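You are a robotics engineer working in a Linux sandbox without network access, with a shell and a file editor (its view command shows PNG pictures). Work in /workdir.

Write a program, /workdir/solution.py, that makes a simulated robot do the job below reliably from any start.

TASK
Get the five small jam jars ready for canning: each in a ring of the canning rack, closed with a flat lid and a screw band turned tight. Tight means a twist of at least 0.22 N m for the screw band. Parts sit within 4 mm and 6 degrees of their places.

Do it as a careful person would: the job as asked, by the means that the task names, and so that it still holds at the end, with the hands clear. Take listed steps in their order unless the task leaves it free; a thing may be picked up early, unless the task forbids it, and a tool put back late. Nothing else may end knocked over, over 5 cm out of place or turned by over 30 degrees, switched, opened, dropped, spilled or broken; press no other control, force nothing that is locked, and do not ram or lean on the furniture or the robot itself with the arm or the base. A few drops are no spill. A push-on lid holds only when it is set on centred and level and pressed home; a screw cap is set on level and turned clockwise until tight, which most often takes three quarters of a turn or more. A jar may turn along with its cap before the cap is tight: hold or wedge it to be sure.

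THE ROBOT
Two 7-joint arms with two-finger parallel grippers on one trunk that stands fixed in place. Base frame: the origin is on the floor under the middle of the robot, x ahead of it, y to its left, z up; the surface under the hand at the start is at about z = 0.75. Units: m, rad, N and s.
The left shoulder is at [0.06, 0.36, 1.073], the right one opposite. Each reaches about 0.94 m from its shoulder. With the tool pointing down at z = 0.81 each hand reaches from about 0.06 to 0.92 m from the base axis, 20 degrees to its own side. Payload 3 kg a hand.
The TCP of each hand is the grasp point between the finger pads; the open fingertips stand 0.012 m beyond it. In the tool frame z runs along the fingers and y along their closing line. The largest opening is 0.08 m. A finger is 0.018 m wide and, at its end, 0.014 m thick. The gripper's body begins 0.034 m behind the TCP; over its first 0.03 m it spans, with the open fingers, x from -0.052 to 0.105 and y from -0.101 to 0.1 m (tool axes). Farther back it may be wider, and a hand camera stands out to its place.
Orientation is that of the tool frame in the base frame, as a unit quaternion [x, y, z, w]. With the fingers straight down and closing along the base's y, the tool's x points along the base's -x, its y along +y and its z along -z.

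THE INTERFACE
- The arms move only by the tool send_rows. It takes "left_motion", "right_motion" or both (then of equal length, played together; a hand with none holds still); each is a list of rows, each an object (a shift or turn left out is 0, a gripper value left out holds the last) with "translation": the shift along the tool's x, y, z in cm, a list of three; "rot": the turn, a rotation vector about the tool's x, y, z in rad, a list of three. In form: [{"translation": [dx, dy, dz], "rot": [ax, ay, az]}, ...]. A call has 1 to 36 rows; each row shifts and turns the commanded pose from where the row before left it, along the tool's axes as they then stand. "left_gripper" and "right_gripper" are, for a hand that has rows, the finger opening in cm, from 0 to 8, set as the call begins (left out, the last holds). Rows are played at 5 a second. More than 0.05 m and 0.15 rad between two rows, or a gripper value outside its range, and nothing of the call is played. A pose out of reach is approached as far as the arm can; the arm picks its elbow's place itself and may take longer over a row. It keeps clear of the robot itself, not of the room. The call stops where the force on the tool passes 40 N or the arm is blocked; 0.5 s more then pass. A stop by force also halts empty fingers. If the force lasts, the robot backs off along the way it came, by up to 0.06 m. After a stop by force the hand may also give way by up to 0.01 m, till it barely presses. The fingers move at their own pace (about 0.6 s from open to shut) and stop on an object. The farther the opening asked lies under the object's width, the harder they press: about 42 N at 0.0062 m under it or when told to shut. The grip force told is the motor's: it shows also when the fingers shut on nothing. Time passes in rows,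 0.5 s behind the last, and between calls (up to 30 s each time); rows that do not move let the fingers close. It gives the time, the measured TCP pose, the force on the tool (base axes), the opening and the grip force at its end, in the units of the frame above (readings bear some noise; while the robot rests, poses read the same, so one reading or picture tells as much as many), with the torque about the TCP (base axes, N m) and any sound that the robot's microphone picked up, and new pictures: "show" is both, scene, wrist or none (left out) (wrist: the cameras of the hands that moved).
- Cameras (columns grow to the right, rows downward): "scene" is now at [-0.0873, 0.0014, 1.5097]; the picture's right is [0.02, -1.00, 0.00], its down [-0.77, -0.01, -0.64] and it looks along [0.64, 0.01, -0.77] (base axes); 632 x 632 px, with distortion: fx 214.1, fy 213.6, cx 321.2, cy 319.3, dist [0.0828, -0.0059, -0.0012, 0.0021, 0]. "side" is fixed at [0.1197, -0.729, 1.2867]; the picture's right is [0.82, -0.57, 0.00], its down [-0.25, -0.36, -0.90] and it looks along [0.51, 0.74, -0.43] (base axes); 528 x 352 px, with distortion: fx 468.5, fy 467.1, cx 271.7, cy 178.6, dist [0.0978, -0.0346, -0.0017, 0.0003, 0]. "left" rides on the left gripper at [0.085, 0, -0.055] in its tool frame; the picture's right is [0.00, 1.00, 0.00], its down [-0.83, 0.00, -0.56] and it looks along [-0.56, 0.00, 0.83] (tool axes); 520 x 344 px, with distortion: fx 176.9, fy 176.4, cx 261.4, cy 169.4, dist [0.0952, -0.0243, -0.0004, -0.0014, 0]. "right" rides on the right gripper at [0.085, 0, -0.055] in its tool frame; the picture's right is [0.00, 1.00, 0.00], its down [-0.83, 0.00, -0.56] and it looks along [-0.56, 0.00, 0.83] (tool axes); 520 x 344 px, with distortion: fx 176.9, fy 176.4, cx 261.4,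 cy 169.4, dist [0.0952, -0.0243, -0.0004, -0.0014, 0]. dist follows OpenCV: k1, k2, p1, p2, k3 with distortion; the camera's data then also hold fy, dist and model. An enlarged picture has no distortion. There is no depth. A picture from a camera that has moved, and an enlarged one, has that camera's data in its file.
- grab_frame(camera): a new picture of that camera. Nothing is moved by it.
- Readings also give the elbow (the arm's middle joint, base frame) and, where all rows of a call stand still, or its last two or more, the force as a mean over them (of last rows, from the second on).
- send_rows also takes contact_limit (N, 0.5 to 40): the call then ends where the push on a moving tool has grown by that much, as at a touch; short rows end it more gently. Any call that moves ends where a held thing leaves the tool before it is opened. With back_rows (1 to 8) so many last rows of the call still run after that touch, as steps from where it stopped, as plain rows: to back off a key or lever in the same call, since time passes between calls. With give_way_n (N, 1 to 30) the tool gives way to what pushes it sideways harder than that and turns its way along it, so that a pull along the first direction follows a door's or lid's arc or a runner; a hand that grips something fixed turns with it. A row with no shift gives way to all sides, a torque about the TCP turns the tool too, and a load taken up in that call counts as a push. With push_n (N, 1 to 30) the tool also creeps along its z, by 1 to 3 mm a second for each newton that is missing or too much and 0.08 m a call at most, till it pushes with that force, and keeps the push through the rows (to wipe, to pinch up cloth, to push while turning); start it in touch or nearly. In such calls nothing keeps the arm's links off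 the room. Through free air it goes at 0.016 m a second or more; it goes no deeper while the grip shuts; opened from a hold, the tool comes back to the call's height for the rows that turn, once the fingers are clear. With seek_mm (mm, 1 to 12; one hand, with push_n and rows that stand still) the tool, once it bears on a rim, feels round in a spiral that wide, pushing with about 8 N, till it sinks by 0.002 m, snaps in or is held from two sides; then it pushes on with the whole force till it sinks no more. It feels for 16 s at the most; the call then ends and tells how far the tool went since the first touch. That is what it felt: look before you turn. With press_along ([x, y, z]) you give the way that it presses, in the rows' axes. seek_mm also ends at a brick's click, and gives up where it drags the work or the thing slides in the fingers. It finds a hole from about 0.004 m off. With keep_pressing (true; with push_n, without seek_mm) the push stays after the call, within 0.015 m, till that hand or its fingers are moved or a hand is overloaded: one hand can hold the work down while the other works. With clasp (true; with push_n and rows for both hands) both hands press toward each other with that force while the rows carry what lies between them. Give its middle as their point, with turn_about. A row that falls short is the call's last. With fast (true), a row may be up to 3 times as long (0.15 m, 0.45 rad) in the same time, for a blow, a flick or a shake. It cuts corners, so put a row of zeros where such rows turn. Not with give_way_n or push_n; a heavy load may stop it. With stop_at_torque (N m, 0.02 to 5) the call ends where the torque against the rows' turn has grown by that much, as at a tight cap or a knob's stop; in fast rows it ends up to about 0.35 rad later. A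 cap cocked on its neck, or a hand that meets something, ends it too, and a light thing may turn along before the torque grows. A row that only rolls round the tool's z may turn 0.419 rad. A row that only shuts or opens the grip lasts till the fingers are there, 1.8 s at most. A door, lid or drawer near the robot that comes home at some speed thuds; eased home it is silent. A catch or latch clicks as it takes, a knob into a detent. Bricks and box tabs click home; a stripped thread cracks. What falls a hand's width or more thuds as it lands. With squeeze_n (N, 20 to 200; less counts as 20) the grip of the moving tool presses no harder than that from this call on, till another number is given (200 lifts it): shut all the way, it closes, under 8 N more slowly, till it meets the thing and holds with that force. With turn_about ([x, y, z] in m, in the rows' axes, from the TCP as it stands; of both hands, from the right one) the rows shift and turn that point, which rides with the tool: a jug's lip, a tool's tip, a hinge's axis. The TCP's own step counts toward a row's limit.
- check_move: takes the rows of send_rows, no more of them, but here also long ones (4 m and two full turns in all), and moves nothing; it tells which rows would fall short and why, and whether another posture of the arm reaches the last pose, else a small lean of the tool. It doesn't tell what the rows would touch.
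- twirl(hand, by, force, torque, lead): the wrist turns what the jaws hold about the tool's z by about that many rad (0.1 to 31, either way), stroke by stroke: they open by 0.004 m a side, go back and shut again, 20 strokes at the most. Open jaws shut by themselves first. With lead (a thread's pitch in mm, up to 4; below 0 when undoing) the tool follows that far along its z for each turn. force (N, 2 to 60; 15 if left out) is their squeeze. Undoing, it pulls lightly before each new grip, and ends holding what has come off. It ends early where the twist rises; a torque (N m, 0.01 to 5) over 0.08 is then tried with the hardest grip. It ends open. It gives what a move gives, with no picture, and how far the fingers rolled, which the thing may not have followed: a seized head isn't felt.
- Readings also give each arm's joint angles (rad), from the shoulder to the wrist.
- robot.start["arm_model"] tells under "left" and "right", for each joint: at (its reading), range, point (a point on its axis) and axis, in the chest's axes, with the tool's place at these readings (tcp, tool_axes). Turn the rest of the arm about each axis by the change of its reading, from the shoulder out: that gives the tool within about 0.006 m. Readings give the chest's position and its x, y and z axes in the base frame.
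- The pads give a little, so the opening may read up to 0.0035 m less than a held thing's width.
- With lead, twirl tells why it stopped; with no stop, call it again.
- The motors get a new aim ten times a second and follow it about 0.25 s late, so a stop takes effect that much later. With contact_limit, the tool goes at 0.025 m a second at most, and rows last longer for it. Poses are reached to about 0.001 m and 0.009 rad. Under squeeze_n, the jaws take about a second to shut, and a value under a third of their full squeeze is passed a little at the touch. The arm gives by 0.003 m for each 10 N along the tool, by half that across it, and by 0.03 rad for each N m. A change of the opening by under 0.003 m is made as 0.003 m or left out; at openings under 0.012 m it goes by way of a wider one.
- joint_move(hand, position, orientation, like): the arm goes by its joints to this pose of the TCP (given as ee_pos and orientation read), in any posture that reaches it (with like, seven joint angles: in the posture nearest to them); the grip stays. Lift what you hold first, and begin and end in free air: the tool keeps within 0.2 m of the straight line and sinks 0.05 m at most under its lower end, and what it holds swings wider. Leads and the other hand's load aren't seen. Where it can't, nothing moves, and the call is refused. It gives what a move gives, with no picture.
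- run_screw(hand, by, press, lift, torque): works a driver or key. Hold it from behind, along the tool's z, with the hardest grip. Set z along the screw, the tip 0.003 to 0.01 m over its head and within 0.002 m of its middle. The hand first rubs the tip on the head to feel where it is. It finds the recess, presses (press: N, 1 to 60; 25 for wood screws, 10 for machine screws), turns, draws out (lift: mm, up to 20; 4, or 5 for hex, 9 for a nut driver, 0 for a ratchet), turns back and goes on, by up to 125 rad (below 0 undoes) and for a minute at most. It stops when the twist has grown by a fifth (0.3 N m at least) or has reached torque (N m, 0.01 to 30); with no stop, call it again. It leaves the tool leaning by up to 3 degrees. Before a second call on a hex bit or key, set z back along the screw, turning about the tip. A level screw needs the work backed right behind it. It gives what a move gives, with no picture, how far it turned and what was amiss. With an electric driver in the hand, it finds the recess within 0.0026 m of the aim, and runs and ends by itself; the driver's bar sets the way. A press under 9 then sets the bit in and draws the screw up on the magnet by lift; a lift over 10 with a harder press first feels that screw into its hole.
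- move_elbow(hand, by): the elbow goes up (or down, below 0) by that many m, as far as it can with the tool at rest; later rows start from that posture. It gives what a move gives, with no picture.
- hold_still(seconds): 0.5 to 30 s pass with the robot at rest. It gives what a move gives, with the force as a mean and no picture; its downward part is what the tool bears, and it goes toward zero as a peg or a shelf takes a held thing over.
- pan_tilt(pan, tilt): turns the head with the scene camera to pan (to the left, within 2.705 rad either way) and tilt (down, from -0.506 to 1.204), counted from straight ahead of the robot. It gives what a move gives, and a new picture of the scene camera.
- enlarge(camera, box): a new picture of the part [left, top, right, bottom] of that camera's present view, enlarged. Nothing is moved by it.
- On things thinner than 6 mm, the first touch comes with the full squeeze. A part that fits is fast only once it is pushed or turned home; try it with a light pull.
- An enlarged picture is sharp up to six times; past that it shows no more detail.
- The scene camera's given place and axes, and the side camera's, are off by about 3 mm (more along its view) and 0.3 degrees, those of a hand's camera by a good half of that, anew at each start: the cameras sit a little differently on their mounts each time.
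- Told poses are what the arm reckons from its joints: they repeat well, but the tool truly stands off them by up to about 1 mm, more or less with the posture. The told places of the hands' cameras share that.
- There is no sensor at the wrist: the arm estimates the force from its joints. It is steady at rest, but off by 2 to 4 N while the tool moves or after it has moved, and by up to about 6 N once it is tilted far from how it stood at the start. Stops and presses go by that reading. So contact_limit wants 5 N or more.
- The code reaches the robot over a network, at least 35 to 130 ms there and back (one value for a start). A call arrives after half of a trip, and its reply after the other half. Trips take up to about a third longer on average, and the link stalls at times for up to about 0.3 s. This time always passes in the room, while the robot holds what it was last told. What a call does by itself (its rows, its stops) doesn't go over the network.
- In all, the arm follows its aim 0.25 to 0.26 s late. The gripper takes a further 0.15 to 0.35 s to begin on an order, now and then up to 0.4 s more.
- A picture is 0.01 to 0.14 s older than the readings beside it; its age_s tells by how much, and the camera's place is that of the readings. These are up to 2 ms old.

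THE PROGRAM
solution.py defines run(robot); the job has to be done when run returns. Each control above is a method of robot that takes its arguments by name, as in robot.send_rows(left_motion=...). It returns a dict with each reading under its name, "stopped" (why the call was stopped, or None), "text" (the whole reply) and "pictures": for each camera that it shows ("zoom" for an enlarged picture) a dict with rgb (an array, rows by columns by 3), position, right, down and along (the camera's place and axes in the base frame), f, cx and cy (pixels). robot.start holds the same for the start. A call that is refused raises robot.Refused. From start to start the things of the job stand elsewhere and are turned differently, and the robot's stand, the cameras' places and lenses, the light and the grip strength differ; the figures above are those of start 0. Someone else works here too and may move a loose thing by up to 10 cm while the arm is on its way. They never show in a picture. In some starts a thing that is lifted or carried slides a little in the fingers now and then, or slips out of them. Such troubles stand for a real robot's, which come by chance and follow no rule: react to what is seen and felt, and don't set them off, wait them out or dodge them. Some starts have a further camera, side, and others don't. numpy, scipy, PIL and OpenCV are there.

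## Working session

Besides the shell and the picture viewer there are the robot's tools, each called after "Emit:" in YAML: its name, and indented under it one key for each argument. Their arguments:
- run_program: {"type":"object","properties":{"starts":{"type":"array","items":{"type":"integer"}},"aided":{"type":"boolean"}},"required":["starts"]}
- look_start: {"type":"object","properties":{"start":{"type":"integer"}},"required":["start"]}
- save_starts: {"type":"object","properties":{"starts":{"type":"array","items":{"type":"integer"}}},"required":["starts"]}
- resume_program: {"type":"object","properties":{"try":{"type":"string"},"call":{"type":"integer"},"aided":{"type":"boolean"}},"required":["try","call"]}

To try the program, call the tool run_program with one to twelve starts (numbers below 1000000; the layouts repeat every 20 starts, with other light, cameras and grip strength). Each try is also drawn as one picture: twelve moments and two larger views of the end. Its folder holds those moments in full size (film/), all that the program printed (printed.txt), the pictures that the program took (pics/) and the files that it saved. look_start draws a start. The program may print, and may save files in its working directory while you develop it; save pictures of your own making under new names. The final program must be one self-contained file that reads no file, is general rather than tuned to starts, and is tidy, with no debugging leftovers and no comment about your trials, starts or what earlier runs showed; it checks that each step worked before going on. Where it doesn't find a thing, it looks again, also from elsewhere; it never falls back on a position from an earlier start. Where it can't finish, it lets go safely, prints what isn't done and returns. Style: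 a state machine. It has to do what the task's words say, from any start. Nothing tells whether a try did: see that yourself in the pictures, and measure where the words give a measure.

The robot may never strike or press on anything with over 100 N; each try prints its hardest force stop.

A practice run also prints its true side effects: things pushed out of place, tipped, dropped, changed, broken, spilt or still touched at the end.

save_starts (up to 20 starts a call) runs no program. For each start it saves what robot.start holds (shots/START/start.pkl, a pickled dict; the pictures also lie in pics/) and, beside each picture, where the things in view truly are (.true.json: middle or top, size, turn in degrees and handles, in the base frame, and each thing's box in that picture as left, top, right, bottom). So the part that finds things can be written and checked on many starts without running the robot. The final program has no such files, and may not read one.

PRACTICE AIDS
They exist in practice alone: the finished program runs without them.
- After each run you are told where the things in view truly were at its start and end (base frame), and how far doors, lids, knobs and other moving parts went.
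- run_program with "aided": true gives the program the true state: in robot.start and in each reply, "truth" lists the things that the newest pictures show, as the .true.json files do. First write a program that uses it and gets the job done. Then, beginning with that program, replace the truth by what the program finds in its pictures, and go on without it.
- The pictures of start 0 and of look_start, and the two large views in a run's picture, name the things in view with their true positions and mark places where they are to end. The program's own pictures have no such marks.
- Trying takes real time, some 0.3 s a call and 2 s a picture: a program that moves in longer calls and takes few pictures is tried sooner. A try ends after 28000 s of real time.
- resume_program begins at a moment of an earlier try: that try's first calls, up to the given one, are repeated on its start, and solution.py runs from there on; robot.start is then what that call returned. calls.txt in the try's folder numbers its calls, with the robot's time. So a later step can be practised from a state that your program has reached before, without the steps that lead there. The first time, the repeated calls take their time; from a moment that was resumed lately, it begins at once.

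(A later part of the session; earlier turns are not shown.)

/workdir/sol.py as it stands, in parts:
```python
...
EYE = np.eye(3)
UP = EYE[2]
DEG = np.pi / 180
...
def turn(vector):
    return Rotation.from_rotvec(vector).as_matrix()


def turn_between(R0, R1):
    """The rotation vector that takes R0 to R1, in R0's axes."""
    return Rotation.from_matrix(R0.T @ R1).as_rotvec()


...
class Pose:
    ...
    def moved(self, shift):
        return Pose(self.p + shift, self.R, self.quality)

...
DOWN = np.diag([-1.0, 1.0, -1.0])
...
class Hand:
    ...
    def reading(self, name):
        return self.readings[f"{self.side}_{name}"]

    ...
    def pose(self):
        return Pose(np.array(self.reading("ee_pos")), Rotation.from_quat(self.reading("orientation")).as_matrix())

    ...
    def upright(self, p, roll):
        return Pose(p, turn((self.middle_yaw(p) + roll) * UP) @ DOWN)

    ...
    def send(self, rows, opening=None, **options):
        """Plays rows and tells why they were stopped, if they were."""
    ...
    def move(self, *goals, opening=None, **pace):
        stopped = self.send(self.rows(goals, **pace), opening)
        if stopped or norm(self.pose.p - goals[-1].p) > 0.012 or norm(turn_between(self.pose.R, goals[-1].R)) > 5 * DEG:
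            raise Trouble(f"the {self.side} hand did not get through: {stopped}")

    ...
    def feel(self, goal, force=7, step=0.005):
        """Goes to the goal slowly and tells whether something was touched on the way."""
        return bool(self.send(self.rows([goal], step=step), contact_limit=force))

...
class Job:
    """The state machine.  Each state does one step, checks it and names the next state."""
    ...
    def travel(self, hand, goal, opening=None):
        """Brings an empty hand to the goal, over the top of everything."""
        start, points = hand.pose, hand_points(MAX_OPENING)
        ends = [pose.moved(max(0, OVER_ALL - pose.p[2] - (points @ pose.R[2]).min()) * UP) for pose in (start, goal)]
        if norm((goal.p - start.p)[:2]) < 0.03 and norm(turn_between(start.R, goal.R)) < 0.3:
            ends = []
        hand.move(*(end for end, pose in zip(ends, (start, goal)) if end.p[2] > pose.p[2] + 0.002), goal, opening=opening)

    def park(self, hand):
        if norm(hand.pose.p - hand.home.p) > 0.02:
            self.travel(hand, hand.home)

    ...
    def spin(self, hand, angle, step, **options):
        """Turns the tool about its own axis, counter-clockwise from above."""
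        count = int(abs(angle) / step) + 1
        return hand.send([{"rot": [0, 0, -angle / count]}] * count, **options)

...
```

View /workdir/v/a.png

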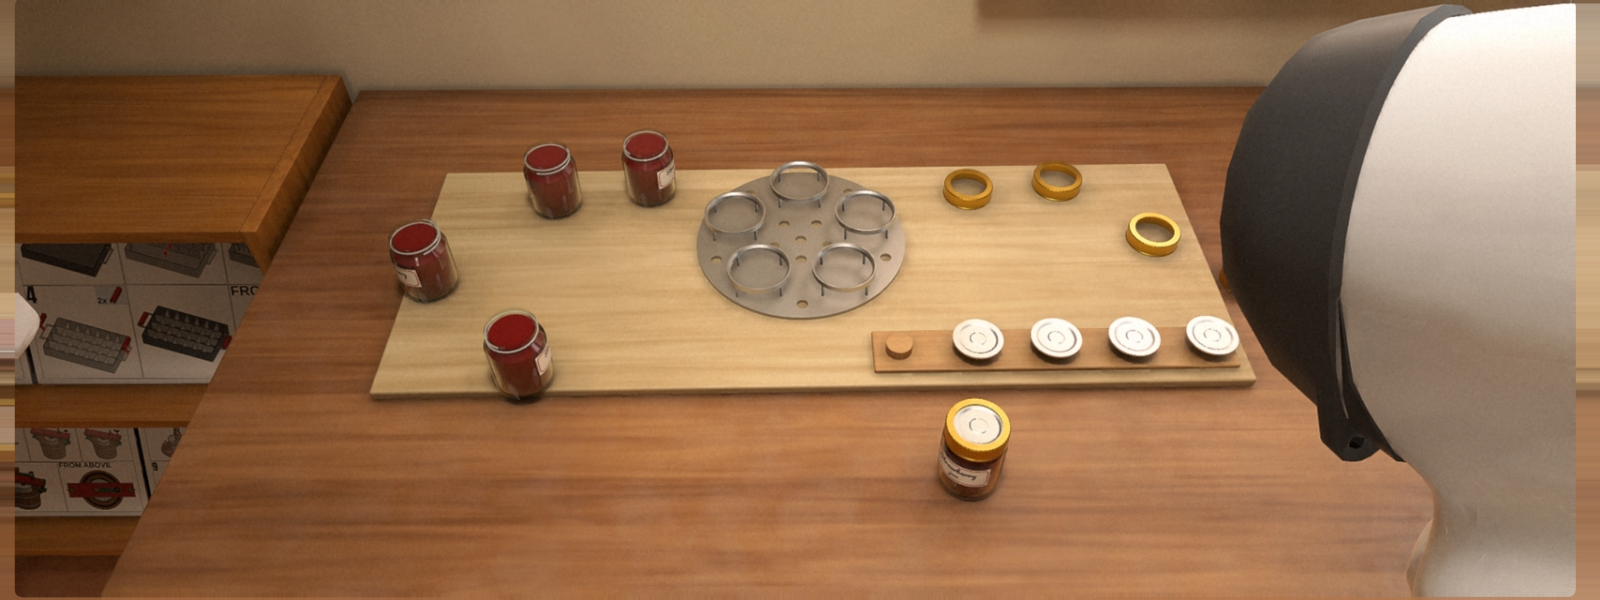

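```bash
cd /workdir; head -c 1500 runs/010_start65/calls.txt; echo; cat kin.py; ls
```

```text
1 3.0 s send_rows
2 5.9 s send_rows
3 7.0 s pan_tilt
4 7.1 s enlarge
5 7.1 s enlarge
6 7.2 s enlarge
7 15.1 s send_rows
8 15.2 s enlarge
9 17.4 s send_rows
10 19.9 s send_rows
11 21.6 s send_rows
12 22.8 s send_rows
13 27.9 s send_rows
14 29.8 s send_rows
15 31.0 s send_rows
16 32.3 s send_rows
17 36.6 s send_rows
18 42.0 s send_rows
19 42.0 s enlarge
20 48.2 s send_rows
21 48.3 s enlarge
22 51.8 s send_rows
23 51.8 s enlarge
24 53.3 s send_rows
25 55.0 s send_rows
26 56.7 s send_rows
27 57.8 s send_rows
28 60.6 s send_rows
29 60.7 s enlarge
30 62.2 s send_rows
31 63.0 s send_rows
32 63.7 s send_rows
33 64.5 s send_rows
34 65.2 s send_rows
35 67.2 s send_rows
36 68.3 s send_rows
37 69.5 s send_rows
38 69.5 s enlarge
39 72.1 s send_rows
40 72.2 s enlarge
41 73.7 s send_rows
42 75.4 s send_rows
43 77.1 s send_rows
44 78.2 s send_rows
45 84.2 s send_rows
46 84.4 s enlarge
47 86.0 s send_rows
48 88.0 s send_rows
49 95.8 s send_rows
50 96.5 s send_rows
51 97.7 s send_rows
52 98.5 s send_rows
53 101.9 s send_rows
54 102.6 s send_rows
55 102.7 s enlarge
56 103.6 s send_rows
57 104.4 s send_rows
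58 106.1 s send_rows
59 107.8 s send_rows
60 115.5 s send_rows
61 116.4 s send_rows
62 117.5 s send_rows
63 118.4 s send_rows
64 121.7 s send_rows
65 122.6 s send_rows
66 122.7 s enlarge
67 123.7 s send_rows
68 125.4 s send_rows
69 126.2 s send_rows
70 127.8 s send_rows
71 135.7 s send_rows
72 137.2 s send_rows
73 138.9 s send_rows
74 139.7 s send_rows
75 143.0 s send_rows
76 143.8 s send_row
import numpy as np
from scipy.spatial.transform import Rotation as Rot
def rodr(ax,a):
    K=np.array([[0,-ax[2],ax[1]],[ax[2],0,-ax[0]],[-ax[1],ax[0],0]])
    return np.eye(3)+np.sin(a)*K+(1-np.cos(a))*K@K
class Kin:
    def __init__(s,start,h):
        m=start['arm_model'][h]; c=np.array(start['chest position'])
        s.q0=np.array(m['at']); s.lo,s.hi=np.array(m['range']).T
        s.pt=np.array(m['point'])+c; s.ax=np.array(m['axis']); s.ax/=np.linalg.norm(s.ax,axis=1)[:,None]
        s.tcp=np.array(m['tcp'])+c; s.R0=Rot.from_matrix(np.array(m['tool_axes']).T).as_matrix()
    def fk(s,q):
        R=np.eye(3);t=np.zeros(3);P=[];A=[]
        for i in range(7):
            p=R@s.pt[i]+t;a=R@s.ax[i];P.append(p);A.append(a)
            Q=rodr(a,q[i]-s.q0[i]);R=Q@R;t=Q@(t-p)+p
        return R@s.tcp+t,R@s.R0,np.array(P),np.array(A)
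    def ik(s,p,R,q,n=100,ref=None):
        q=np.array(q,float)
        for k in range(n):
            x,Q,P,A=s.fk(q)
            e=np.r_[p-x,0.3*Rot.from_matrix(R@Q.T).as_rotvec()]
            J=np.vstack([np.cross(A,x-P).T,0.3*A.T])
            Ji=J.T@np.linalg.inv(J@J.T+1e-4*np.eye(6))
            dq=Ji@e
            if ref is not None and k<n-15: dq+=(np.eye(7)-Ji@J)@(0.2*(ref-q))
            dq*=min(1,0.3/(abs(dq).max()+1e-9))
            q=np.clip(q+dq,s.lo,s.hi)
        return q,np.linalg.norm(e)
build.sh
collect.py
data.py
dev.py
dump.py
dump.txt
fit0.py
kin.py
lib0.py
mont.py
pics
runs
shots
sol.py
solution.py
src
start0
sv.py
t1.py
t2.py
t3.py
t4.py
t5.py
t6.py
t_a.py
ts1.py
tv1.py
tv2.py
tv3.py
tv4.py
tv5.py
tv6.py
tv7.py
v
vis.py
```

```bash
cd /workdir; ls runs; grep -l "85" t?.py; sed -n 1,200p t6.py | head -80
```

```text
002_start0
003_start5
004_start5
005_start5
006_start5
007_start5
008_start20
008_start21
008_start22
008_start24
008_start26
008_start28
008_start30
008_start31
008_start32
008_start36
009_start40
009_start41
009_start42
009_start44
009_start46
009_start49
009_start50
009_start51
009_start52
009_start56
010_start65
t2.py
from data import *
ims=[]
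for s,i in ((22,2),(31,3),(21,2)):
    M=load(f'runs/008_start{s}'); m=[m for m in M['meta'] if m['tag']=='pads'][i]; c=m['pic']
    print(c['f'],c['cx'],c['cy'],m['read'][m['cam']+'_gripper_width'])
    im=(255*(c['rgb']/255.)**0.6).astype(np.uint8)
    big=cv2.resize(np.hstack([im[50:200,20:140],im[50:200,380:500]]),None,fx=4,fy=4,interpolation=cv2.INTER_CUBIC)
    if s==22:
      for x in range(0,120,10):
        for y in range(0,150,10): cv2.drawMarker(big,(x*4+2,y*4+2),(0,255,0),cv2.MARKER_CROSS,5)
      ims.append(big)
    else: ims.append(cv2.resize(im,None,fx=0.9,fy=0.9))
grid([ims[0],np.vstack(ims[1:])],2)
```

```bash
cd /workdir; cat t2.py | cut -c1-220; grep -v '^$' runs/004_start5/printed.txt | tail -40 | cut -c1-200; ls runs/004_start5/film runs/004_start5/pics | tr '\n' ' '
```

```text
import pickle,numpy as np,cv2
from scipy.spatial.transform import Rotation as Rot
np.set_printoptions(precision=2,suppress=True,linewidth=150)
ims=[]
for s in range(20):
    st=pickle.load(open(f'shots/{s}/start.pkl','rb'))
    for h in('left','right'):
        c=st['pictures'][h]; R=Rot.from_quat(st[h+'_orientation']).as_matrix()
        o=R.T@(c['position']-st[h+'_ee_pos'])*1000
        if s<8: print(s,h,o,R.T@c['right']*57.3,np.degrees(np.arctan2(-(R.T@c['along'])[0],(R.T@c['along'])[2])).round(2),c['f'],c['fy'],c['cx'],c['cy'],c['rgb'].shape,c['dist'],st[h+'_gripper_width'])
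        if h=='left' and s<12: ims.append(cv2.resize(c['rgb'][195:285,140:380,::-1],None,fx=2,fy=2,interpolation=cv2.INTER_CUBIC))
    print(s,{k:(v['rgb'].shape[:2],v['f']) for k,v in st['pictures'].items()},st['pictures']['scene']['position']) if s%3==0 else 0
cv2.imwrite('v/a.png',np.vstack([np.hstack(ims[i:i+3]) for i in range(0,12,3)]))
chest axes: [[1.0, 0.0, 0.0], [0.0, 1.0, 0.0], [0.0, 0.0, 1.0]]
head pan, tilt: [-0.07, 0.792]
back [0.3999, 0.0002, 0.8382] yaw 92.3 F [-0.2, -0.6, 0.6] T [0.09, 0.03, 0.07] w 0.0701 0.0 62.0 None None [('small', [0.4, 0.0, 0.787], 22.0, 0), ('flat ', [0.401, 0.0, 0.824], -89.0, 0), ('screw', 
['stopped', 'text', 'time_s', 'left_ee_pos', 'left_orientation', 'left_contact_force', 'left_torque', 'left_gripper_width', 'left_gripper_force', 'left_joint angles', 'left_elbow', 'right_ee_pos', 'ri
shut [0.4005, -0.0001, 0.8383] yaw 91.7 F [-0.7, -0.4, 0.4] T [0.08, -0.07, 0.07] w 0.0534 20.6 63.8 None None [('small', [0.4, 0.0, 0.787], 22.0, 0), ('flat ', [0.401, 0.0, 0.824], -89.0, 0), ('screw
push [0.4005, 0.0002, 0.8383] yaw 91.7 F [-3.3, -2.6, 10.3] T [0.0, -0.05, 0.04] w 0.0534 20.6 65.4 None None [('small', [0.4, 0.0, 0.787], 22.0, 0), ('flat ', [0.401, 0.0, 0.824], -89.0, 0), ('screw'
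turn [0.4003, 0.0003, 0.8378] yaw 67.8 F [-2.2, -2.4, 7.3] T [0.12, 0.04, 0.13] w 0.0534 21.8 66.7 None None [('small', [0.4, 0.0, 0.787], 22.0, 0), ('flat ', [0.401, 0.0, 0.824], -90.0, 0), ('screw',
turn [0.4004, 0.0005, 0.8375] yaw 43.5 F [-2.8, -3.4, 9.7] T [0.23, -0.1, -0.02] w 0.0534 21.0 67.9 None None [('small', [0.4, 0.0, 0.787], 21.0, 0), ('flat ', [0.401, 0.0, 0.824], -90.0, 0), ('screw'
turn [0.4006, 0.001, 0.8371] yaw 19.5 F [-3.0, -0.7, 8.6] T [0.02, -0.05, 0.07] w 0.0534 20.8 69.2 None None [('small', [0.401, 0.001, 0.787], 20.0, 0), ('flat ', [0.401, 0.001, 0.824], -92.0, 0), ('s
turn [0.401, 0.001, 0.8368] yaw -4.4 F [-3.1, -1.2, 10.7] T [0.0, -0.02, -0.01] w 0.0534 20.8 70.5 None None [('small', [0.401, 0.001, 0.787], 19.0, 0), ('flat ', [0.402, 0.001, 0.824], -92.0, 0), ('s
turn [0.4008, 0.001, 0.8364] yaw -28.7 F [-0.5, -1.1, 8.8] T [0.22, 0.05, 0.09] w 0.0534 21.2 71.7 None None [('small', [0.401, 0.001, 0.787], 19.0, 0), ('flat ', [0.401, 0.001, 0.824], -93.0, 0), ('s
turn [0.4009, 0.0009, 0.8361] yaw -52.6 F [-2.1, -1.5, 9.2] T [0.19, 0.08, 0.12] w 0.0534 21.2 72.9 None None [('small', [0.401, 0.001, 0.787], 19.0, 0), ('flat ', [0.402, 0.001, 0.824], -93.0, 0), ('
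turn [0.4011, 0.0008, 0.8358] yaw -76.8 F [-2.0, -0.8, 8.1] T [0.23, 0.2, 0.14] w 0.0534 20.8 74.2 None None [('small', [0.401, 0.001, 0.787], 19.0, 0), ('flat ', [0.402, 0.001, 0.824], -93.0, 0), ('s
turn [0.4011, 0.0006, 0.8355] yaw -100.7 F [-2.7, -0.2, 10.3] T [0.16, 0.1, 0.1] w 0.0534 21.4 75.5 None None [('small', [0.401, 0.001, 0.787], 18.0, 0), ('flat ', [0.402, 0.001, 0.824], -94.0, 0), ('
turn [0.4005, 0.0011, 0.8352] yaw -120.7 F [-0.2, -0.2, 5.1] T [0.36, 0.2, -0.01] w 0.0534 20.9 76.7 None None [('small', [0.401, 0.001, 0.787], 13.0, 0), ('flat ', [0.401, 0.001, 0.824], -99.0, 0), (
turn [0.4004, 0.0007, 0.8351] yaw -120.7 F [-2.3, -0.5, 6.4] T [0.33, 0.28, 0.05] w 0.0534 20.8 77.6 None None [('small', [0.401, 0.001, 0.787], 13.0, 0), ('flat ', [0.401, 0.001, 0.824], -99.0, 0), (
turn [0.4004, 0.0007, 0.8351] yaw -120.7 F [-2.2, -0.4, 6.3] T [0.3, 0.29, 0.06] w 0.0534 20.4 78.4 None None [('small', [0.401, 0.001, 0.787], 13.0, 0), ('flat ', [0.401, 0.001, 0.824], -99.0, 0), ('
turn [0.4004, 0.0007, 0.8351] yaw -120.5 F [-2.2, -0.6, 6.4] T [0.33, 0.28, 0.05] w 0.0534 20.8 79.2 None None [('small', [0.401, 0.001, 0.787], 13.0, 0), ('flat ', [0.401, 0.001, 0.824], -99.0, 0), (
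time_s: 79.2
left_ee_pos: [0.401, 0.3294, 0.9203]
left_orientation: [0.0, 1.0, 0.0, 0.0]
left_contact_force: [0.7, 0.5, 0.2]
left_torque: [-0.1, 0.17, -0.12]
left_gripper_width: 0.0797
left_gripper_force: 0.1
left_joint angles: [0.176, -0.351, -0.099, 2.892, -0.059, 0.599, 0.133]
left_elbow: [0.0309, 0.374, 1.3982]
right_ee_pos: [0.4004, 0.0007, 0.8351]
right_orientation: [0.868, 0.496, -0.005, -0.004]
right_contact_force: [-2.2, -0.6, 6.4]
right_torque: [0.33, 0.28, 0.05]
right_gripper_width: 0.0534
right_gripper_force: 20.8
right_joint angles: [2.208, 1.293, -1.414, 2.285, 1.463, 1.286, 2.065]
right_elbow: [-0.0579, -0.064, 1.147]
right hand out of reach, approached as far as the arm can: row 1 (row 1: joint 7 at its end (1 is at the shoulder); short by 0.0 m and 0.14 rad)
right joints allow a turn about the tool's z of: [0.0, -6.283]
chest position: [-0.0, -0.0001, 1.073]
chest axes: [[1.0, 0.0, 0.0001], [0.0, 1.0, 0.0], [-0.0001, 0.0, 1.0]]
head pan, tilt: [-0.07, 0.792]
runs/004_start5/film: 00_0s.png 01_5s.png 02_15s.png 03_21s.png 04_26s.png 05_38s.png 06_44s.png 07_55s.png 08_61s.png 09_67s.png 10_77s.png 11_79s.png  runs/004_start5/pics: 061_side.json 061_side.png 064_right.json 064_right.png 070_right.json 070_right.png 074_right.json 074_right.png 077_right.json 077_right.png 081_right.json 081_right.png 
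```

```bash
cd /workdir; for r in 005 006 007; do echo $r; grep -n "85" runs/${r}_start5/solution.py | head -3| cut -c1-200; done; cat runs/006_start5/solution.py | tail -45 | cut -c1-220;  ls runs/006_start5/pics runs/006_start5/film | tr '\n' ' '
```

```text
005
006
007
49:    RL=Rz(np.radians(-95))@Ry(-np.radians(85))@DOWN
50:    pL=np.array([*W,0.75+0.085+0.027])
55:    b.go(h,[*W,0.826+0.085],R)
        s.r=robot; s.last=robot.start
    def pose(s,h):
        return np.array(s.last[h+'_ee_pos']),Rot.from_quat(s.last[h+'_orientation']).as_matrix()
    def rows(s,p0,R0,p1,R1,step=0.045,rstep=0.14,n=None):
        rv=Rot.from_matrix(R0.T@R1).as_rotvec()
        if n is None: n=max(1,int(np.ceil(np.linalg.norm(p1-p0)/step)),int(np.ceil(np.linalg.norm(rv)/rstep)))
        out=[];R=R0
        for i in range(n):
            out.append({'translation':(R.T@(p1-p0)/n*100).tolist(),'rot':(rv/n).tolist()})
            R=R@Rot.from_rotvec(rv/n).as_matrix()
        return out
    def go(s,h,p,R=None,grip=None,step=0.045,rstep=0.14,**kw):
        p0,R0=s.pose(h)
        if R is None: R=R0
        rows=s.rows(p0,R0,np.array(p,float),R,step,rstep)
        while rows:
            a={h+'_motion':rows[:36]}; rows=rows[36:]
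            if grip is not None: a[h+'_gripper']=grip
            s.last=s.r.send_rows(**a,**kw)
            if s.last['stopped']: break
        q,Q=s.pose(h)
        print('go',h,np.round(p,4),'err mm',np.round((q-p)*1000,1),'deg',np.round(np.degrees(Rot.from_matrix(Q@R.T).as_rotvec()),2),'F',s.last[h+'_contact_force'],'T',s.last[h+'_torque'],'w',s.last[h+'_gripper_width'],s.
        return s.last
def run(robot):
    b=Bot(robot)
    def show(h,tag=''):
        L=b.last; R=Rot.from_quat(L[h+'_orientation']).as_matrix()
        tr=[(t['yaw']) for t in L.get('truth',[]) if abs(t['centre'][0]-0.4)<0.04]
        print(tag,L[h+'_ee_pos'][2],'yaw %.1f'%np.degrees(np.arctan2(-R[1,0],-R[0,0])),'F',L[h+'_contact_force'][2],'T',L[h+'_torque'][2],'w',L[h+'_gripper_width'],L[h+'_gripper_force'],L['stopped'] or '',tr,[l for l in 
    def rows(h,rr,tag='',**kw):
        b.last=robot.send_rows(**{h+'_motion':rr},**kw); show(h,tag)
    Z={'translation':[0,0,0]}
    h='right'
    rows(h,[{'translation':[0,0,-0.8]}],'unload')
    rows(h,[Z]*3,'open',right_gripper=7,squeeze_n=200)
    b.go(h,[0.402,0.002,0.84],None)
    rows(h,[{'rot':[0,0,-0.4]}]*8,'back')
    b.go(h,[0.402,0.002,0.826],None)
    rows(h,[Z],'shut',right_gripper=0)
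    robot.enlarge(camera='right',box=[170,170,350,290])
    for P in (14,18):
        rows(h,[Z]*6,'push %d'%P,push_n=P)
        for i in range(12):
            rows(h,[{'rot':[0,0,0.04]}]*3,'turn',push_n=P)
    robot.enlarge(camera='right',box=[170,170,350,290])
runs/006_start5/film: 00_74s.png 01_80s.png 02_91s.png 03_97s.png 04_103s.png 05_108s.png 06_121s.png 07_128s.png 08_136s.png 09_143s.png 10_160s.png 11_164s.png  runs/006_start5/pics: 128_zoom.json 128_zoom.png 159_zoom.json 159_zoom.png 
```

```bash
cd /workdir; sed -n 44,90p runs/007_start5/solution.py | cut -c1-200; grep -v '^$' runs/007_start5/printed.txt | cut -c1-170 | tail -42;  ls runs/007_start5/pics runs/007_start5/film | tr '\n' ' '
```

```text
    b.go(h,[*W,0.84],None)
    rows(h,[{'rot':[0,0,-0.4]}]*8,'back')
    R=Rz(np.radians(125))@DOWN
    b.go(h,[*W,0.84],R)
    b.go(h,[*W,0.826],R)
    RL=Rz(np.radians(-95))@Ry(-np.radians(85))@DOWN
    pL=np.array([*W,0.75+0.085+0.027])
    b.go('left',[0.42,0.2,0.95],DOWN)
    b.go('left',pL-RL[:,2]*0.08+[0,0,0.02],RL,grip=8,squeeze_n=200); print(b.last['left_joint angles'])
    b.go('left',pL-RL[:,2]*0.08,RL)
    rows(h,[Z],'shut',right_gripper=0)
    b.go(h,[*W,0.826+0.085],R)
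    robot.grab_frame(camera='left')
    b.go('left',pL,RL,step=0.02)
    rows('left',[Z],'lshut',left_gripper=0)
    robot.grab_frame(camera='left')
    robot.grab_frame(camera='side')
    robot.grab_frame(camera='right')
    for i in range(22):
        rows(h,[{'rot':[0,0,0.02]}]*3,'turn')
unload [0.4023, 0.0021, 0.8182] yaw -86.6 F [2.0, -1.2, 3.1] T 0.01 LT -0.08 w 0.0538 20.9  [-32.0, -144.0, -120.0] 
open [0.4014, 0.0022, 0.8174] yaw -86.6 F [0.2, -1.0, 0.2] T 0.05 LT -0.08 w 0.0694 0.1  [-32.0, -144.0, -120.0] 
go right [0.402 0.003 0.84 ] err mm [-1.  -0.4 -0.7] deg [0.16 0.   0.08] F [-0.5, -0.5, -0.4] T [0.08, -0.11, -0.05] w 0.0694 0.1 t 167.6 None
back [0.4019, 0.0032, 0.8398] yaw 97.3 F [0.8, -0.3, 1.2] T 0.01 LT -0.1 w 0.0694 0.1  [-32.0, -144.0, -120.0] 
go right [0.402 0.003 0.84 ] err mm [-0.2 -0.9  0. ] deg [ 0.1  -0.05 -0.44] F [-0.5, -0.1, 0.1] T [0.17, -0.1, 0.19] w 0.0694 0.1 t 171.3 None
go right [0.402 0.003 0.826] err mm [0.  0.7 0. ] deg [ 0.1  -0.05 -0.28] F [-0.7, -0.9, -0.1] T [0.19, -0.21, 0.07] w 0.0694 0.1 t 172.2 None
go left [0.42 0.2  0.95] err mm [-0.3 -0.3  0. ] deg [0.23 0.   0.11] F [0.7, 2.2, 1.0] T [-0.47, 0.21, -0.06] w 0.0797 0.0 t 173.4 None
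go left [0.4089 0.0824 0.889 ] err mm [2.9 4.  1. ] deg [ 0.08 -0.57  0.79] F [2.3, 6.0, -0.6] T [-0.32, 0.11, 0.02] w 0.0797 0.2 t 177.4 None
[1.162, 0.534, -0.92, 2.587, 1.885, 1.824, -2.838]
go left [0.4089 0.0824 0.869 ] err mm [-2.3 -2.2  0.3] deg [-0.59 -0.16  0.  ] F [1.2, 3.7, 2.1] T [-0.27, -0.02, -0.18] w 0.0794 0.0 t 178.2 None
shut [0.4025, 0.0011, 0.8244] yaw 124.2 F [-0.1, -5.7, 0.4] T -0.37 LT -0.2 w 0.0541 21.0  [-31.0, -144.0, -120.0] 
go right [0.402 0.003 0.911] err mm [-0.6  2.1  0.3] deg [-0.01 -0.51  0.59] F [-0.4, 0.8, -1.7] T [0.05, -0.16, -0.23] w 0.0541 21.3 t 181.0 None
go left [0.402 0.003 0.862] err mm [-0.5  0.   0.1] deg [-0.    0.06 -0.22] F [2.7, -1.0, -1.9] T [-0.5, 0.27, -0.51] w 0.0797 0.0 t 182.6 None
lshut [0.4012, 0.0028, 0.862] yaw -95.2 F [1.5, -1.2, -2.4] T -0.47 LT -0.47 w 0.056 20.7  [-30.0, -142.0, -118.0] 
turn [0.4011, 0.0053, 0.9123] yaw 122.4 F [-0.4, 0.7, -1.8] T 0.19 LT -0.65 w 0.0541 20.4  [-30.0, -142.0, -118.0] 
turn [0.4009, 0.005, 0.9127] yaw 118.5 F [1.9, -1.3, -2.4] T 0.14 LT -0.7 w 0.0538 20.0  [-30.0, -142.0, -119.0] 
turn [0.401, 0.0053, 0.9126] yaw 116.0 F [0.0, -0.2, -1.0] T 0.4 LT -0.96 w 0.0538 19.4  [-31.0, -143.0, -119.0] 
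turn [0.4009, 0.0051, 0.9124] yaw 112.2 F [-0.3, -0.2, -1.4] T 0.58 LT -1.02 w 0.0538 20.6  [-32.0, -144.0, -121.0] 
turn [0.4004, 0.0056, 0.9126] yaw 108.3 F [-0.2, -0.4, -2.2] T 0.43 LT -0.88 w 0.0544 21.1  [-32.0, -145.0, -121.0] 
turn [0.4005, 0.0057, 0.9127] yaw 104.7 F [-1.2, -0.9, -1.7] T 0.3 LT -0.78 w 0.0544 20.7  [-32.0, -145.0, -121.0] 
turn [0.4007, 0.0052, 0.9123] yaw 101.6 F [-0.4, -0.6, -0.1] T 0.29 LT -0.71 w 0.0544 21.3  [-32.0, -145.0, -121.0] 
turn [0.4007, 0.0052, 0.9124] yaw 97.4 F [-0.3, -0.1, -0.4] T 0.18 LT -0.55 w 0.0541 20.4  [-32.0, -144.0, -121.0] 
turn [0.4007, 0.0053, 0.9125] yaw 94.3 F [-0.2, 1.5, -0.3] T 0.3 LT -0.53 w 0.0538 19.9  [-32.0, -144.0, -121.0] 
turn [0.4009, 0.0052, 0.9125] yaw 91.5 F [0.6, -1.6, -1.2] T 0.5 LT -0.87 w 0.0538 19.6  [-33.0, -145.0, -122.0] 
turn [0.4008, 0.0051, 0.9124] yaw 87.7 F [0.7, 0.0, -2.0] T 0.46 LT -0.84 w 0.0538 20.5  [-34.0, -146.0, -122.0] 
turn [0.4012, 0.0054, 0.9126] yaw 84.0 F [-0.4, -0.9, -2.2] T 0.39 LT -0.77 w 0.0541 21.3  [-34.0, -146.0, -123.0] 
turn [0.4012, 0.0051, 0.9127] yaw 80.8 F [-0.1, 1.6, -0.7] T 0.38 LT -0.91 w 0.0544 20.7  [-34.0, -147.0, -123.0] 
turn [0.401, 0.005, 0.9128] yaw 77.2 F [3.8, -0.1, -0.7] T 0.31 LT -0.76 w 0.0544 20.7  [-34.0, -147.0, -123.0] 
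turn [0.4011, 0.0043, 0.9129] yaw 73.5 F [4.7, -1.9, -1.3] T 0.18 LT -0.68 w 0.0541 20.6  [-34.0, -146.0, -123.0] 
turn [0.4013, 0.0048, 0.9127] yaw 69.9 F [2.8, -1.5, -0.6] T 0.26 LT -0.73 w 0.0538 19.3  [-34.0, -146.0, -123.0] 
turn [0.4012, 0.0047, 0.9127] yaw 67.3 F [2.1, -0.9, 0.1] T 0.54 LT -0.93 w 0.0534 19.4  [-35.0, -147.0, -124.0] 
turn [0.4019, 0.0045, 0.9125] yaw 63.5 F [2.8, -2.3, -0.9] T 0.59 LT -0.96 w 0.0538 19.7  [-37.0, -149.0, -126.0] 
turn [0.4018, 0.0041, 0.9127] yaw 60.3 F [2.8, -0.1, -1.8] T 0.57 LT -1.05 w 0.0538 19.7  [-38.0, -151.0, -128.0] 
turn [0.4022, 0.0046, 0.9123] yaw 56.7 F [4.4, -2.3, -2.2] T 0.64 LT -0.81 w 0.0538 20.8  [-39.0, -152.0, -128.0] 
turn [0.4023, 0.0047, 0.9124] yaw 53.0 F [6.4, -2.0, -3.0] T 0.71 LT -0.84 w 0.0541 20.5  [-39.0, -152.0, -129.0] 
turn [0.4035, 0.0048, 0.9126] yaw 49.6 F [7.9, -0.4, -2.9] T 0.42 LT -0.66 w 0.0534 19.4  [-39.0, -152.0, -129.0] 
runs/007_start5/film: 00_120s.png 01_128s.png 02_134s.png 03_142s.png 04_150s.png 05_159s.png 06_168s.png 07_177s.png 08_187s.png 09_197s.png 10_209s.png 11_213s.png  runs/007_start5/pics: 160_zoom.json 160_zoom.png 174_left.json 174_left.png 177_left.json 177_left.png 178_side.json 178_side.png 179_right.json 179_right.png 
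```

```bash
cd /workdir; cat > t_b.py <<'E'

def run(robot):
    np.set_printoptions(precision=2,suppress=True,linewidth=200)
    J=Job(robot); L,R=J.left,J.right
    def show(h,tag): print(tag,np.array(h.reading('joint angles')),'elb',np.array(h.reading('elbow')),J.readings['stopped'] or '', [l[:110] for l in J.readings['text'].split('\n') if 'reach' in l])
    for h in J.hands: J.park(h); show(h,'park')
    home=L.reading('joint angles')
    def P(p,yaw,tilt): return Pose(np.array(p),turn(yaw*DEG*UP)@turn(tilt*DEG*EYE[1])@DOWN)
    def path(h,a,b,n):
        poses=[h.pose]+[P(np.array(a[0])+(np.array(b[0])-a[0])*s,a[1]+(b[1]-a[1])*s,a[2]+(b[2]-a[2])*s) for s in np.linspace(0,1,n+1)[1:]]
        return [{"translation": (100 * x.R.T @ (y.p - x.p)).tolist(), "rot": turn_between(x.R, y.R).tolist()} for x,y in zip(poses,poses[1:])]
    z=0.93
    for y,y0,y1 in ((-0.05,-20,90),(-0.05,0,110),(0.05,-40,70),(-0.14,0,90),(0.3,-20,90)):
        try:
            a=([0.41,y,z],y0,-25); b=([0.41,y,z],y1,65)
            J.travel(L,P(*a)); show(L,f'start {y} {y0} {y1}')
            rows=path(L,a,b,21)
            for k in range(3): L.send(rows[7*k:7*k+7]); show(L,'  ')
            L.send(L.rows([L.pose.moved(-0.06*UP)])); show(L,'  low')
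            L.send(L.rows([L.pose.moved(0.1*UP)]))
            J.readings.update(robot.joint_move(hand='left',position=L.home.p.tolist(),orientation=[0,1,0,0],like=home)); show(L,'  home %.1f'%J.readings['time_s'])
        except Exception as e: print('EXC',e)
    for lim in (120,135):
        J.travel(R,R.upright(np.array([0.41,-0.05,0.93]),lim*DEG)); show(R,'right')
        for k in range(3):
            R.send([{"rot":[0,0,2*lim*DEG/30]}]*30,give_way_n=30); show(R,' fwd')
            R.move(R.pose.moved(0.04*UP))
            J.spin(R,2*lim*DEG,0.4); show(R,' back')
            R.feel(R.pose.moved(-0.04*UP)); show(R,' down')
        J.park(R); show(R,'park')
    print('\n'*3000)
E
cat sol.py t_b.py > solution.py
```

```text
(no output)
```

Emit:
run_program:
  starts: [5]

```text
start 5: the program ran to its end; ended at 200 s after 65 calls; force stops 0; side effects: none; picture: runs/011_start5/film.png
truly, at the start (base frame, m): canning rack middle [0.693, 0.004, 0.774], turned -89.0 degrees; small jam jar middle [0.775, 0.172, 0.799], turned 1.0 degrees; flat lid middle [0.538, -0.09, 0.781], turned -89.0 degrees; small jam jar middle [0.756, 0.276, 0.799], turned 161.0 degrees; flat lid middle [0.539, -0.165, 0.781], turned -89.0 degrees; small jam jar middle [0.51, 0.265, 0.799], turned 22.0 degrees; flat lid middle [0.54, -0.24, 0.781], turned -89.0 degrees; small jam jar middle [0.624, 0.17, 0.799], turned 154.0 degrees; flat lid middle [0.541, -0.315, 0.781], turned -89.0 degrees; small jam jar middle [0.632, 0.385, 0.799], turned -147.0 degrees; flat lid middle [0.542, -0.39, 0.781], turned -89.0 degrees; screw band middle [0.771, -0.185, 0.769], turned -89.0 degrees; screw band middle [0.785, -0.288, 0.769], turned 97.0 degrees; screw band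 middle [0.644, -0.465, 0.757], turned 154.0 degrees; screw band middle [0.646, -0.201, 0.769], turned 32.0 degrees; screw band middle [0.696, -0.375, 0.769], turned -8.0 degrees
truly, at the end (base frame, m): canning rack middle [0.693, 0.004, 0.774], turned -89.0 degrees; small jam jar middle [0.775, 0.172, 0.799], turned 1.0 degrees; flat lid middle [0.538, -0.09, 0.781], turned -89.0 degrees; small jam jar middle [0.756, 0.276, 0.799], turned 161.0 degrees; flat lid middle [0.539, -0.165, 0.781], turned -89.0 degrees; small jam jar middle [0.51, 0.265, 0.799], turned 22.0 degrees; flat lid middle [0.54, -0.24, 0.781], turned -89.0 degrees; small jam jar middle [0.624, 0.17, 0.799], turned 154.0 degrees; flat lid middle [0.541, -0.315, 0.781], turned -89.0 degrees; small jam jar middle [0.632, 0.385, 0.799], turned -147.0 degrees; flat lid middle [0.542, -0.39, 0.781], turned -89.0 degrees; screw band middle [0.771, -0.185, 0.769], turned -89.0 degrees; screw band middle [0.785, -0.288, 0.769], turned 97.0 degrees; screw band middle [0.644, -0.465, 0.757], turned 154.0 degrees; screw band middle [0.646, -0.201, 0.769], turned 32.0 degrees; screw band middle [0.696, -0.375, 0.769], turned -8.0 degrees
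```

```bash
cd /workdir; grep -v '^$' runs/011*/printed.txt | cut -c1-220
```

```text
park [-0.28 -0.61 -0.44  2.8  -0.31  0.93 -0.46] elb [-0.06  0.36  1.38]  []
park [-0.34 -0.6  -0.39  2.81 -0.27  0.92 -0.5 ] elb [-0.06 -0.35  1.38]  []
start -0.05 -20 90 [ 1.24  0.11 -0.41  2.46 -0.69  0.25  1.14] elb [0.13 0.27 1.38]  []
   [ 1.17  0.2  -0.32  2.22  0.21  0.78  0.99] elb [0.14 0.24 1.37]  []
   [ 0.99  0.2  -0.27  2.24  0.92  0.88  0.99] elb [0.16 0.25 1.37]  []
   [ 0.9   0.15 -0.2   2.46  1.97  0.87  0.56] elb [0.15 0.27 1.37]  []
  low [ 0.92  0.32 -0.24  2.42  2.06  0.97  0.44] elb [0.18 0.23 1.35]  []
  home 23.2 [-0.29 -0.61 -0.44  2.8  -0.3   0.92 -0.47] elb [-0.06  0.36  1.38]  []
start -0.05 0 110 [ 1.15  0.13 -0.26  2.38 -0.73  0.46  1.52] elb [0.13 0.26 1.37]  []
   [ 1.    0.18 -0.15  2.24  0.17  0.74  1.36] elb [0.14 0.25 1.37]  []
   [ 0.85  0.14 -0.07  2.36  1.08  0.62  1.17] elb [0.15 0.27 1.37]  []
   [ 0.82  0.11 -0.02  2.49  2.49  0.67  0.36] elb [0.14 0.28 1.38]  []
  low [ 0.9   0.27 -0.12  2.47  2.56  0.81  0.27] elb [0.17 0.24 1.35]  []
  home 42.8 [-0.29 -0.61 -0.43  2.81 -0.3   0.92 -0.47] elb [-0.07  0.36  1.38]  []
start 0.05 -40 70 [ 1.29 -0.06 -0.67  2.74 -0.43  0.02  0.35] elb [0.12 0.33 1.39]  []
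   [ 1.31  0.01 -0.6   2.45  0.09  0.74  0.58] elb [0.12 0.3  1.39]  []
   [ 1.24  0.17 -0.71  2.3   0.73  1.15  0.65] elb [0.15 0.27 1.37]  []
   [ 1.07  0.17 -0.69  2.48  1.43  1.26  0.56] elb [0.16 0.28 1.37]  []
  low [ 1.05  0.37 -0.67  2.44  1.55  1.35  0.42] elb [0.19 0.23 1.34]  []
  home 60.4 [-0.28 -0.61 -0.44  2.8  -0.31  0.93 -0.46] elb [-0.06  0.36  1.37]  []
start -0.14 0 90 [ 1.25  0.31 -0.25  2.13 -0.58  0.55  1.49] elb [0.13 0.2  1.35]  []
   [ 1.02  0.36 -0.08  1.97  0.15  0.83  1.36] elb [0.16 0.2  1.34]  []
   [0.8  0.33 0.07 2.08 0.91 0.73 1.22] elb [0.18 0.23 1.35]  []
   [0.66 0.3  0.2  2.24 2.05 0.69 0.56] elb [0.18 0.24 1.35]  []
  low [0.69 0.44 0.15 2.2  2.13 0.75 0.43] elb [0.21 0.22 1.32]  []
  home 79.1 [-0.29 -0.61 -0.43  2.8  -0.3   0.93 -0.46] elb [-0.06  0.36  1.38]  []
start 0.3 -20 90 [-0.66 -0.72  1.12  2.96  1.54  0.58 -1.24] elb [-0.04  0.19  1.33]  []
   [-1.   -0.78  1.24  2.72  0.91  1.06 -0.22] elb [0.02 0.15 1.32]  []
   [-1.43 -0.51  1.37  2.54  0.89  1.43  0.24] elb [0.12 0.21 1.36]  []
   [-1.76 -0.19  1.46  2.67  1.21  1.48  0.41] elb [0.15 0.32 1.38]  []
  low [-2.24 -0.44  1.98  2.62  1.36  1.6   0.23] elb [0.22 0.28 1.34]  []
  home 95.5 [-0.28 -0.61 -0.44  2.8  -0.31  0.93 -0.46] elb [-0.06  0.36  1.38]  []
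right [ 1.08 -0.01 -0.35  2.49 -0.01  0.67 -2.88] elb [ 0.12 -0.31  1.39]  []
 fwd [ 0.93 -0.01 -0.21  2.49 -0.    0.66  1.31] elb [ 0.12 -0.31  1.39]  []
 back [ 1.15 -0.1  -0.42  2.46 -0.06  0.77 -2.85] elb [ 0.11 -0.34  1.4 ]  []
 down [ 1.14 -0.01 -0.42  2.49 -0.01  0.66 -2.87] elb [ 0.12 -0.31  1.39]  []
 fwd [ 0.98 -0.01 -0.26  2.49 -0.01  0.66  1.32] elb [ 0.12 -0.31  1.39]  []
 back [ 1.19 -0.1  -0.46  2.46 -0.07  0.77 -2.84] elb [ 0.11 -0.34  1.4 ]  []
 down [ 1.18 -0.01 -0.46  2.49 -0.01  0.66 -2.88] elb [ 0.12 -0.31  1.39]  []
 fwd [ 1.02 -0.01 -0.29  2.49 -0.01  0.66  1.32] elb [ 0.12 -0.31  1.39]  []
 back [ 1.22 -0.11 -0.5   2.46 -0.07  0.77 -2.84] elb [ 0.11 -0.34  1.39]  []
 down [ 1.22 -0.01 -0.5   2.49 -0.01  0.66 -2.88] elb [ 0.12 -0.31  1.39]  []
park [-0.24 -0.62 -0.49  2.8  -0.35  0.95 -0.43] elb [-0.07 -0.37  1.37]  []
right [ 1.31 -0.01 -0.58  2.5  -0.01  0.65 -3.13] elb [ 0.12 -0.31  1.39]  []
 fwd [ 1.11 -0.01 -0.38  2.49 -0.01  0.65  1.58] elb [ 0.12 -0.31  1.39]  []
 back [ 1.33 -0.11 -0.61  2.47 -0.09  0.77 -3.09] elb [ 0.11 -0.34  1.39]  []
 down [ 1.33 -0.01 -0.61  2.5  -0.01  0.65 -3.14] elb [ 0.12 -0.31  1.39]  []
 fwd [ 1.12 -0.01 -0.4   2.49 -0.01  0.65  1.58] elb [ 0.12 -0.31  1.39]  []
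 back [ 1.43 -0.12 -0.7   2.47 -0.12  0.76 -3.06] elb [ 0.12 -0.34  1.39]  []
 down [ 1.43 -0.01 -0.71  2.5  -0.02  0.65 -3.12] elb [ 0.12 -0.31  1.39]  []
 fwd [ 1.2  -0.01 -0.47  2.49 -0.02  0.66  1.59] elb [ 0.12 -0.31  1.39]  []
 back [ 1.52 -0.13 -0.79  2.47 -0.13  0.77 -3.05] elb [ 0.12 -0.35  1.39]  []
 down [ 1.52 -0.02 -0.8   2.49 -0.02  0.66 -3.12] elb [ 0.12 -0.31  1.39]  []
park [-0.12 -0.66 -0.61  2.79 -0.44  0.96 -0.36] elb [-0.09 -0.39  1.36]  []
```

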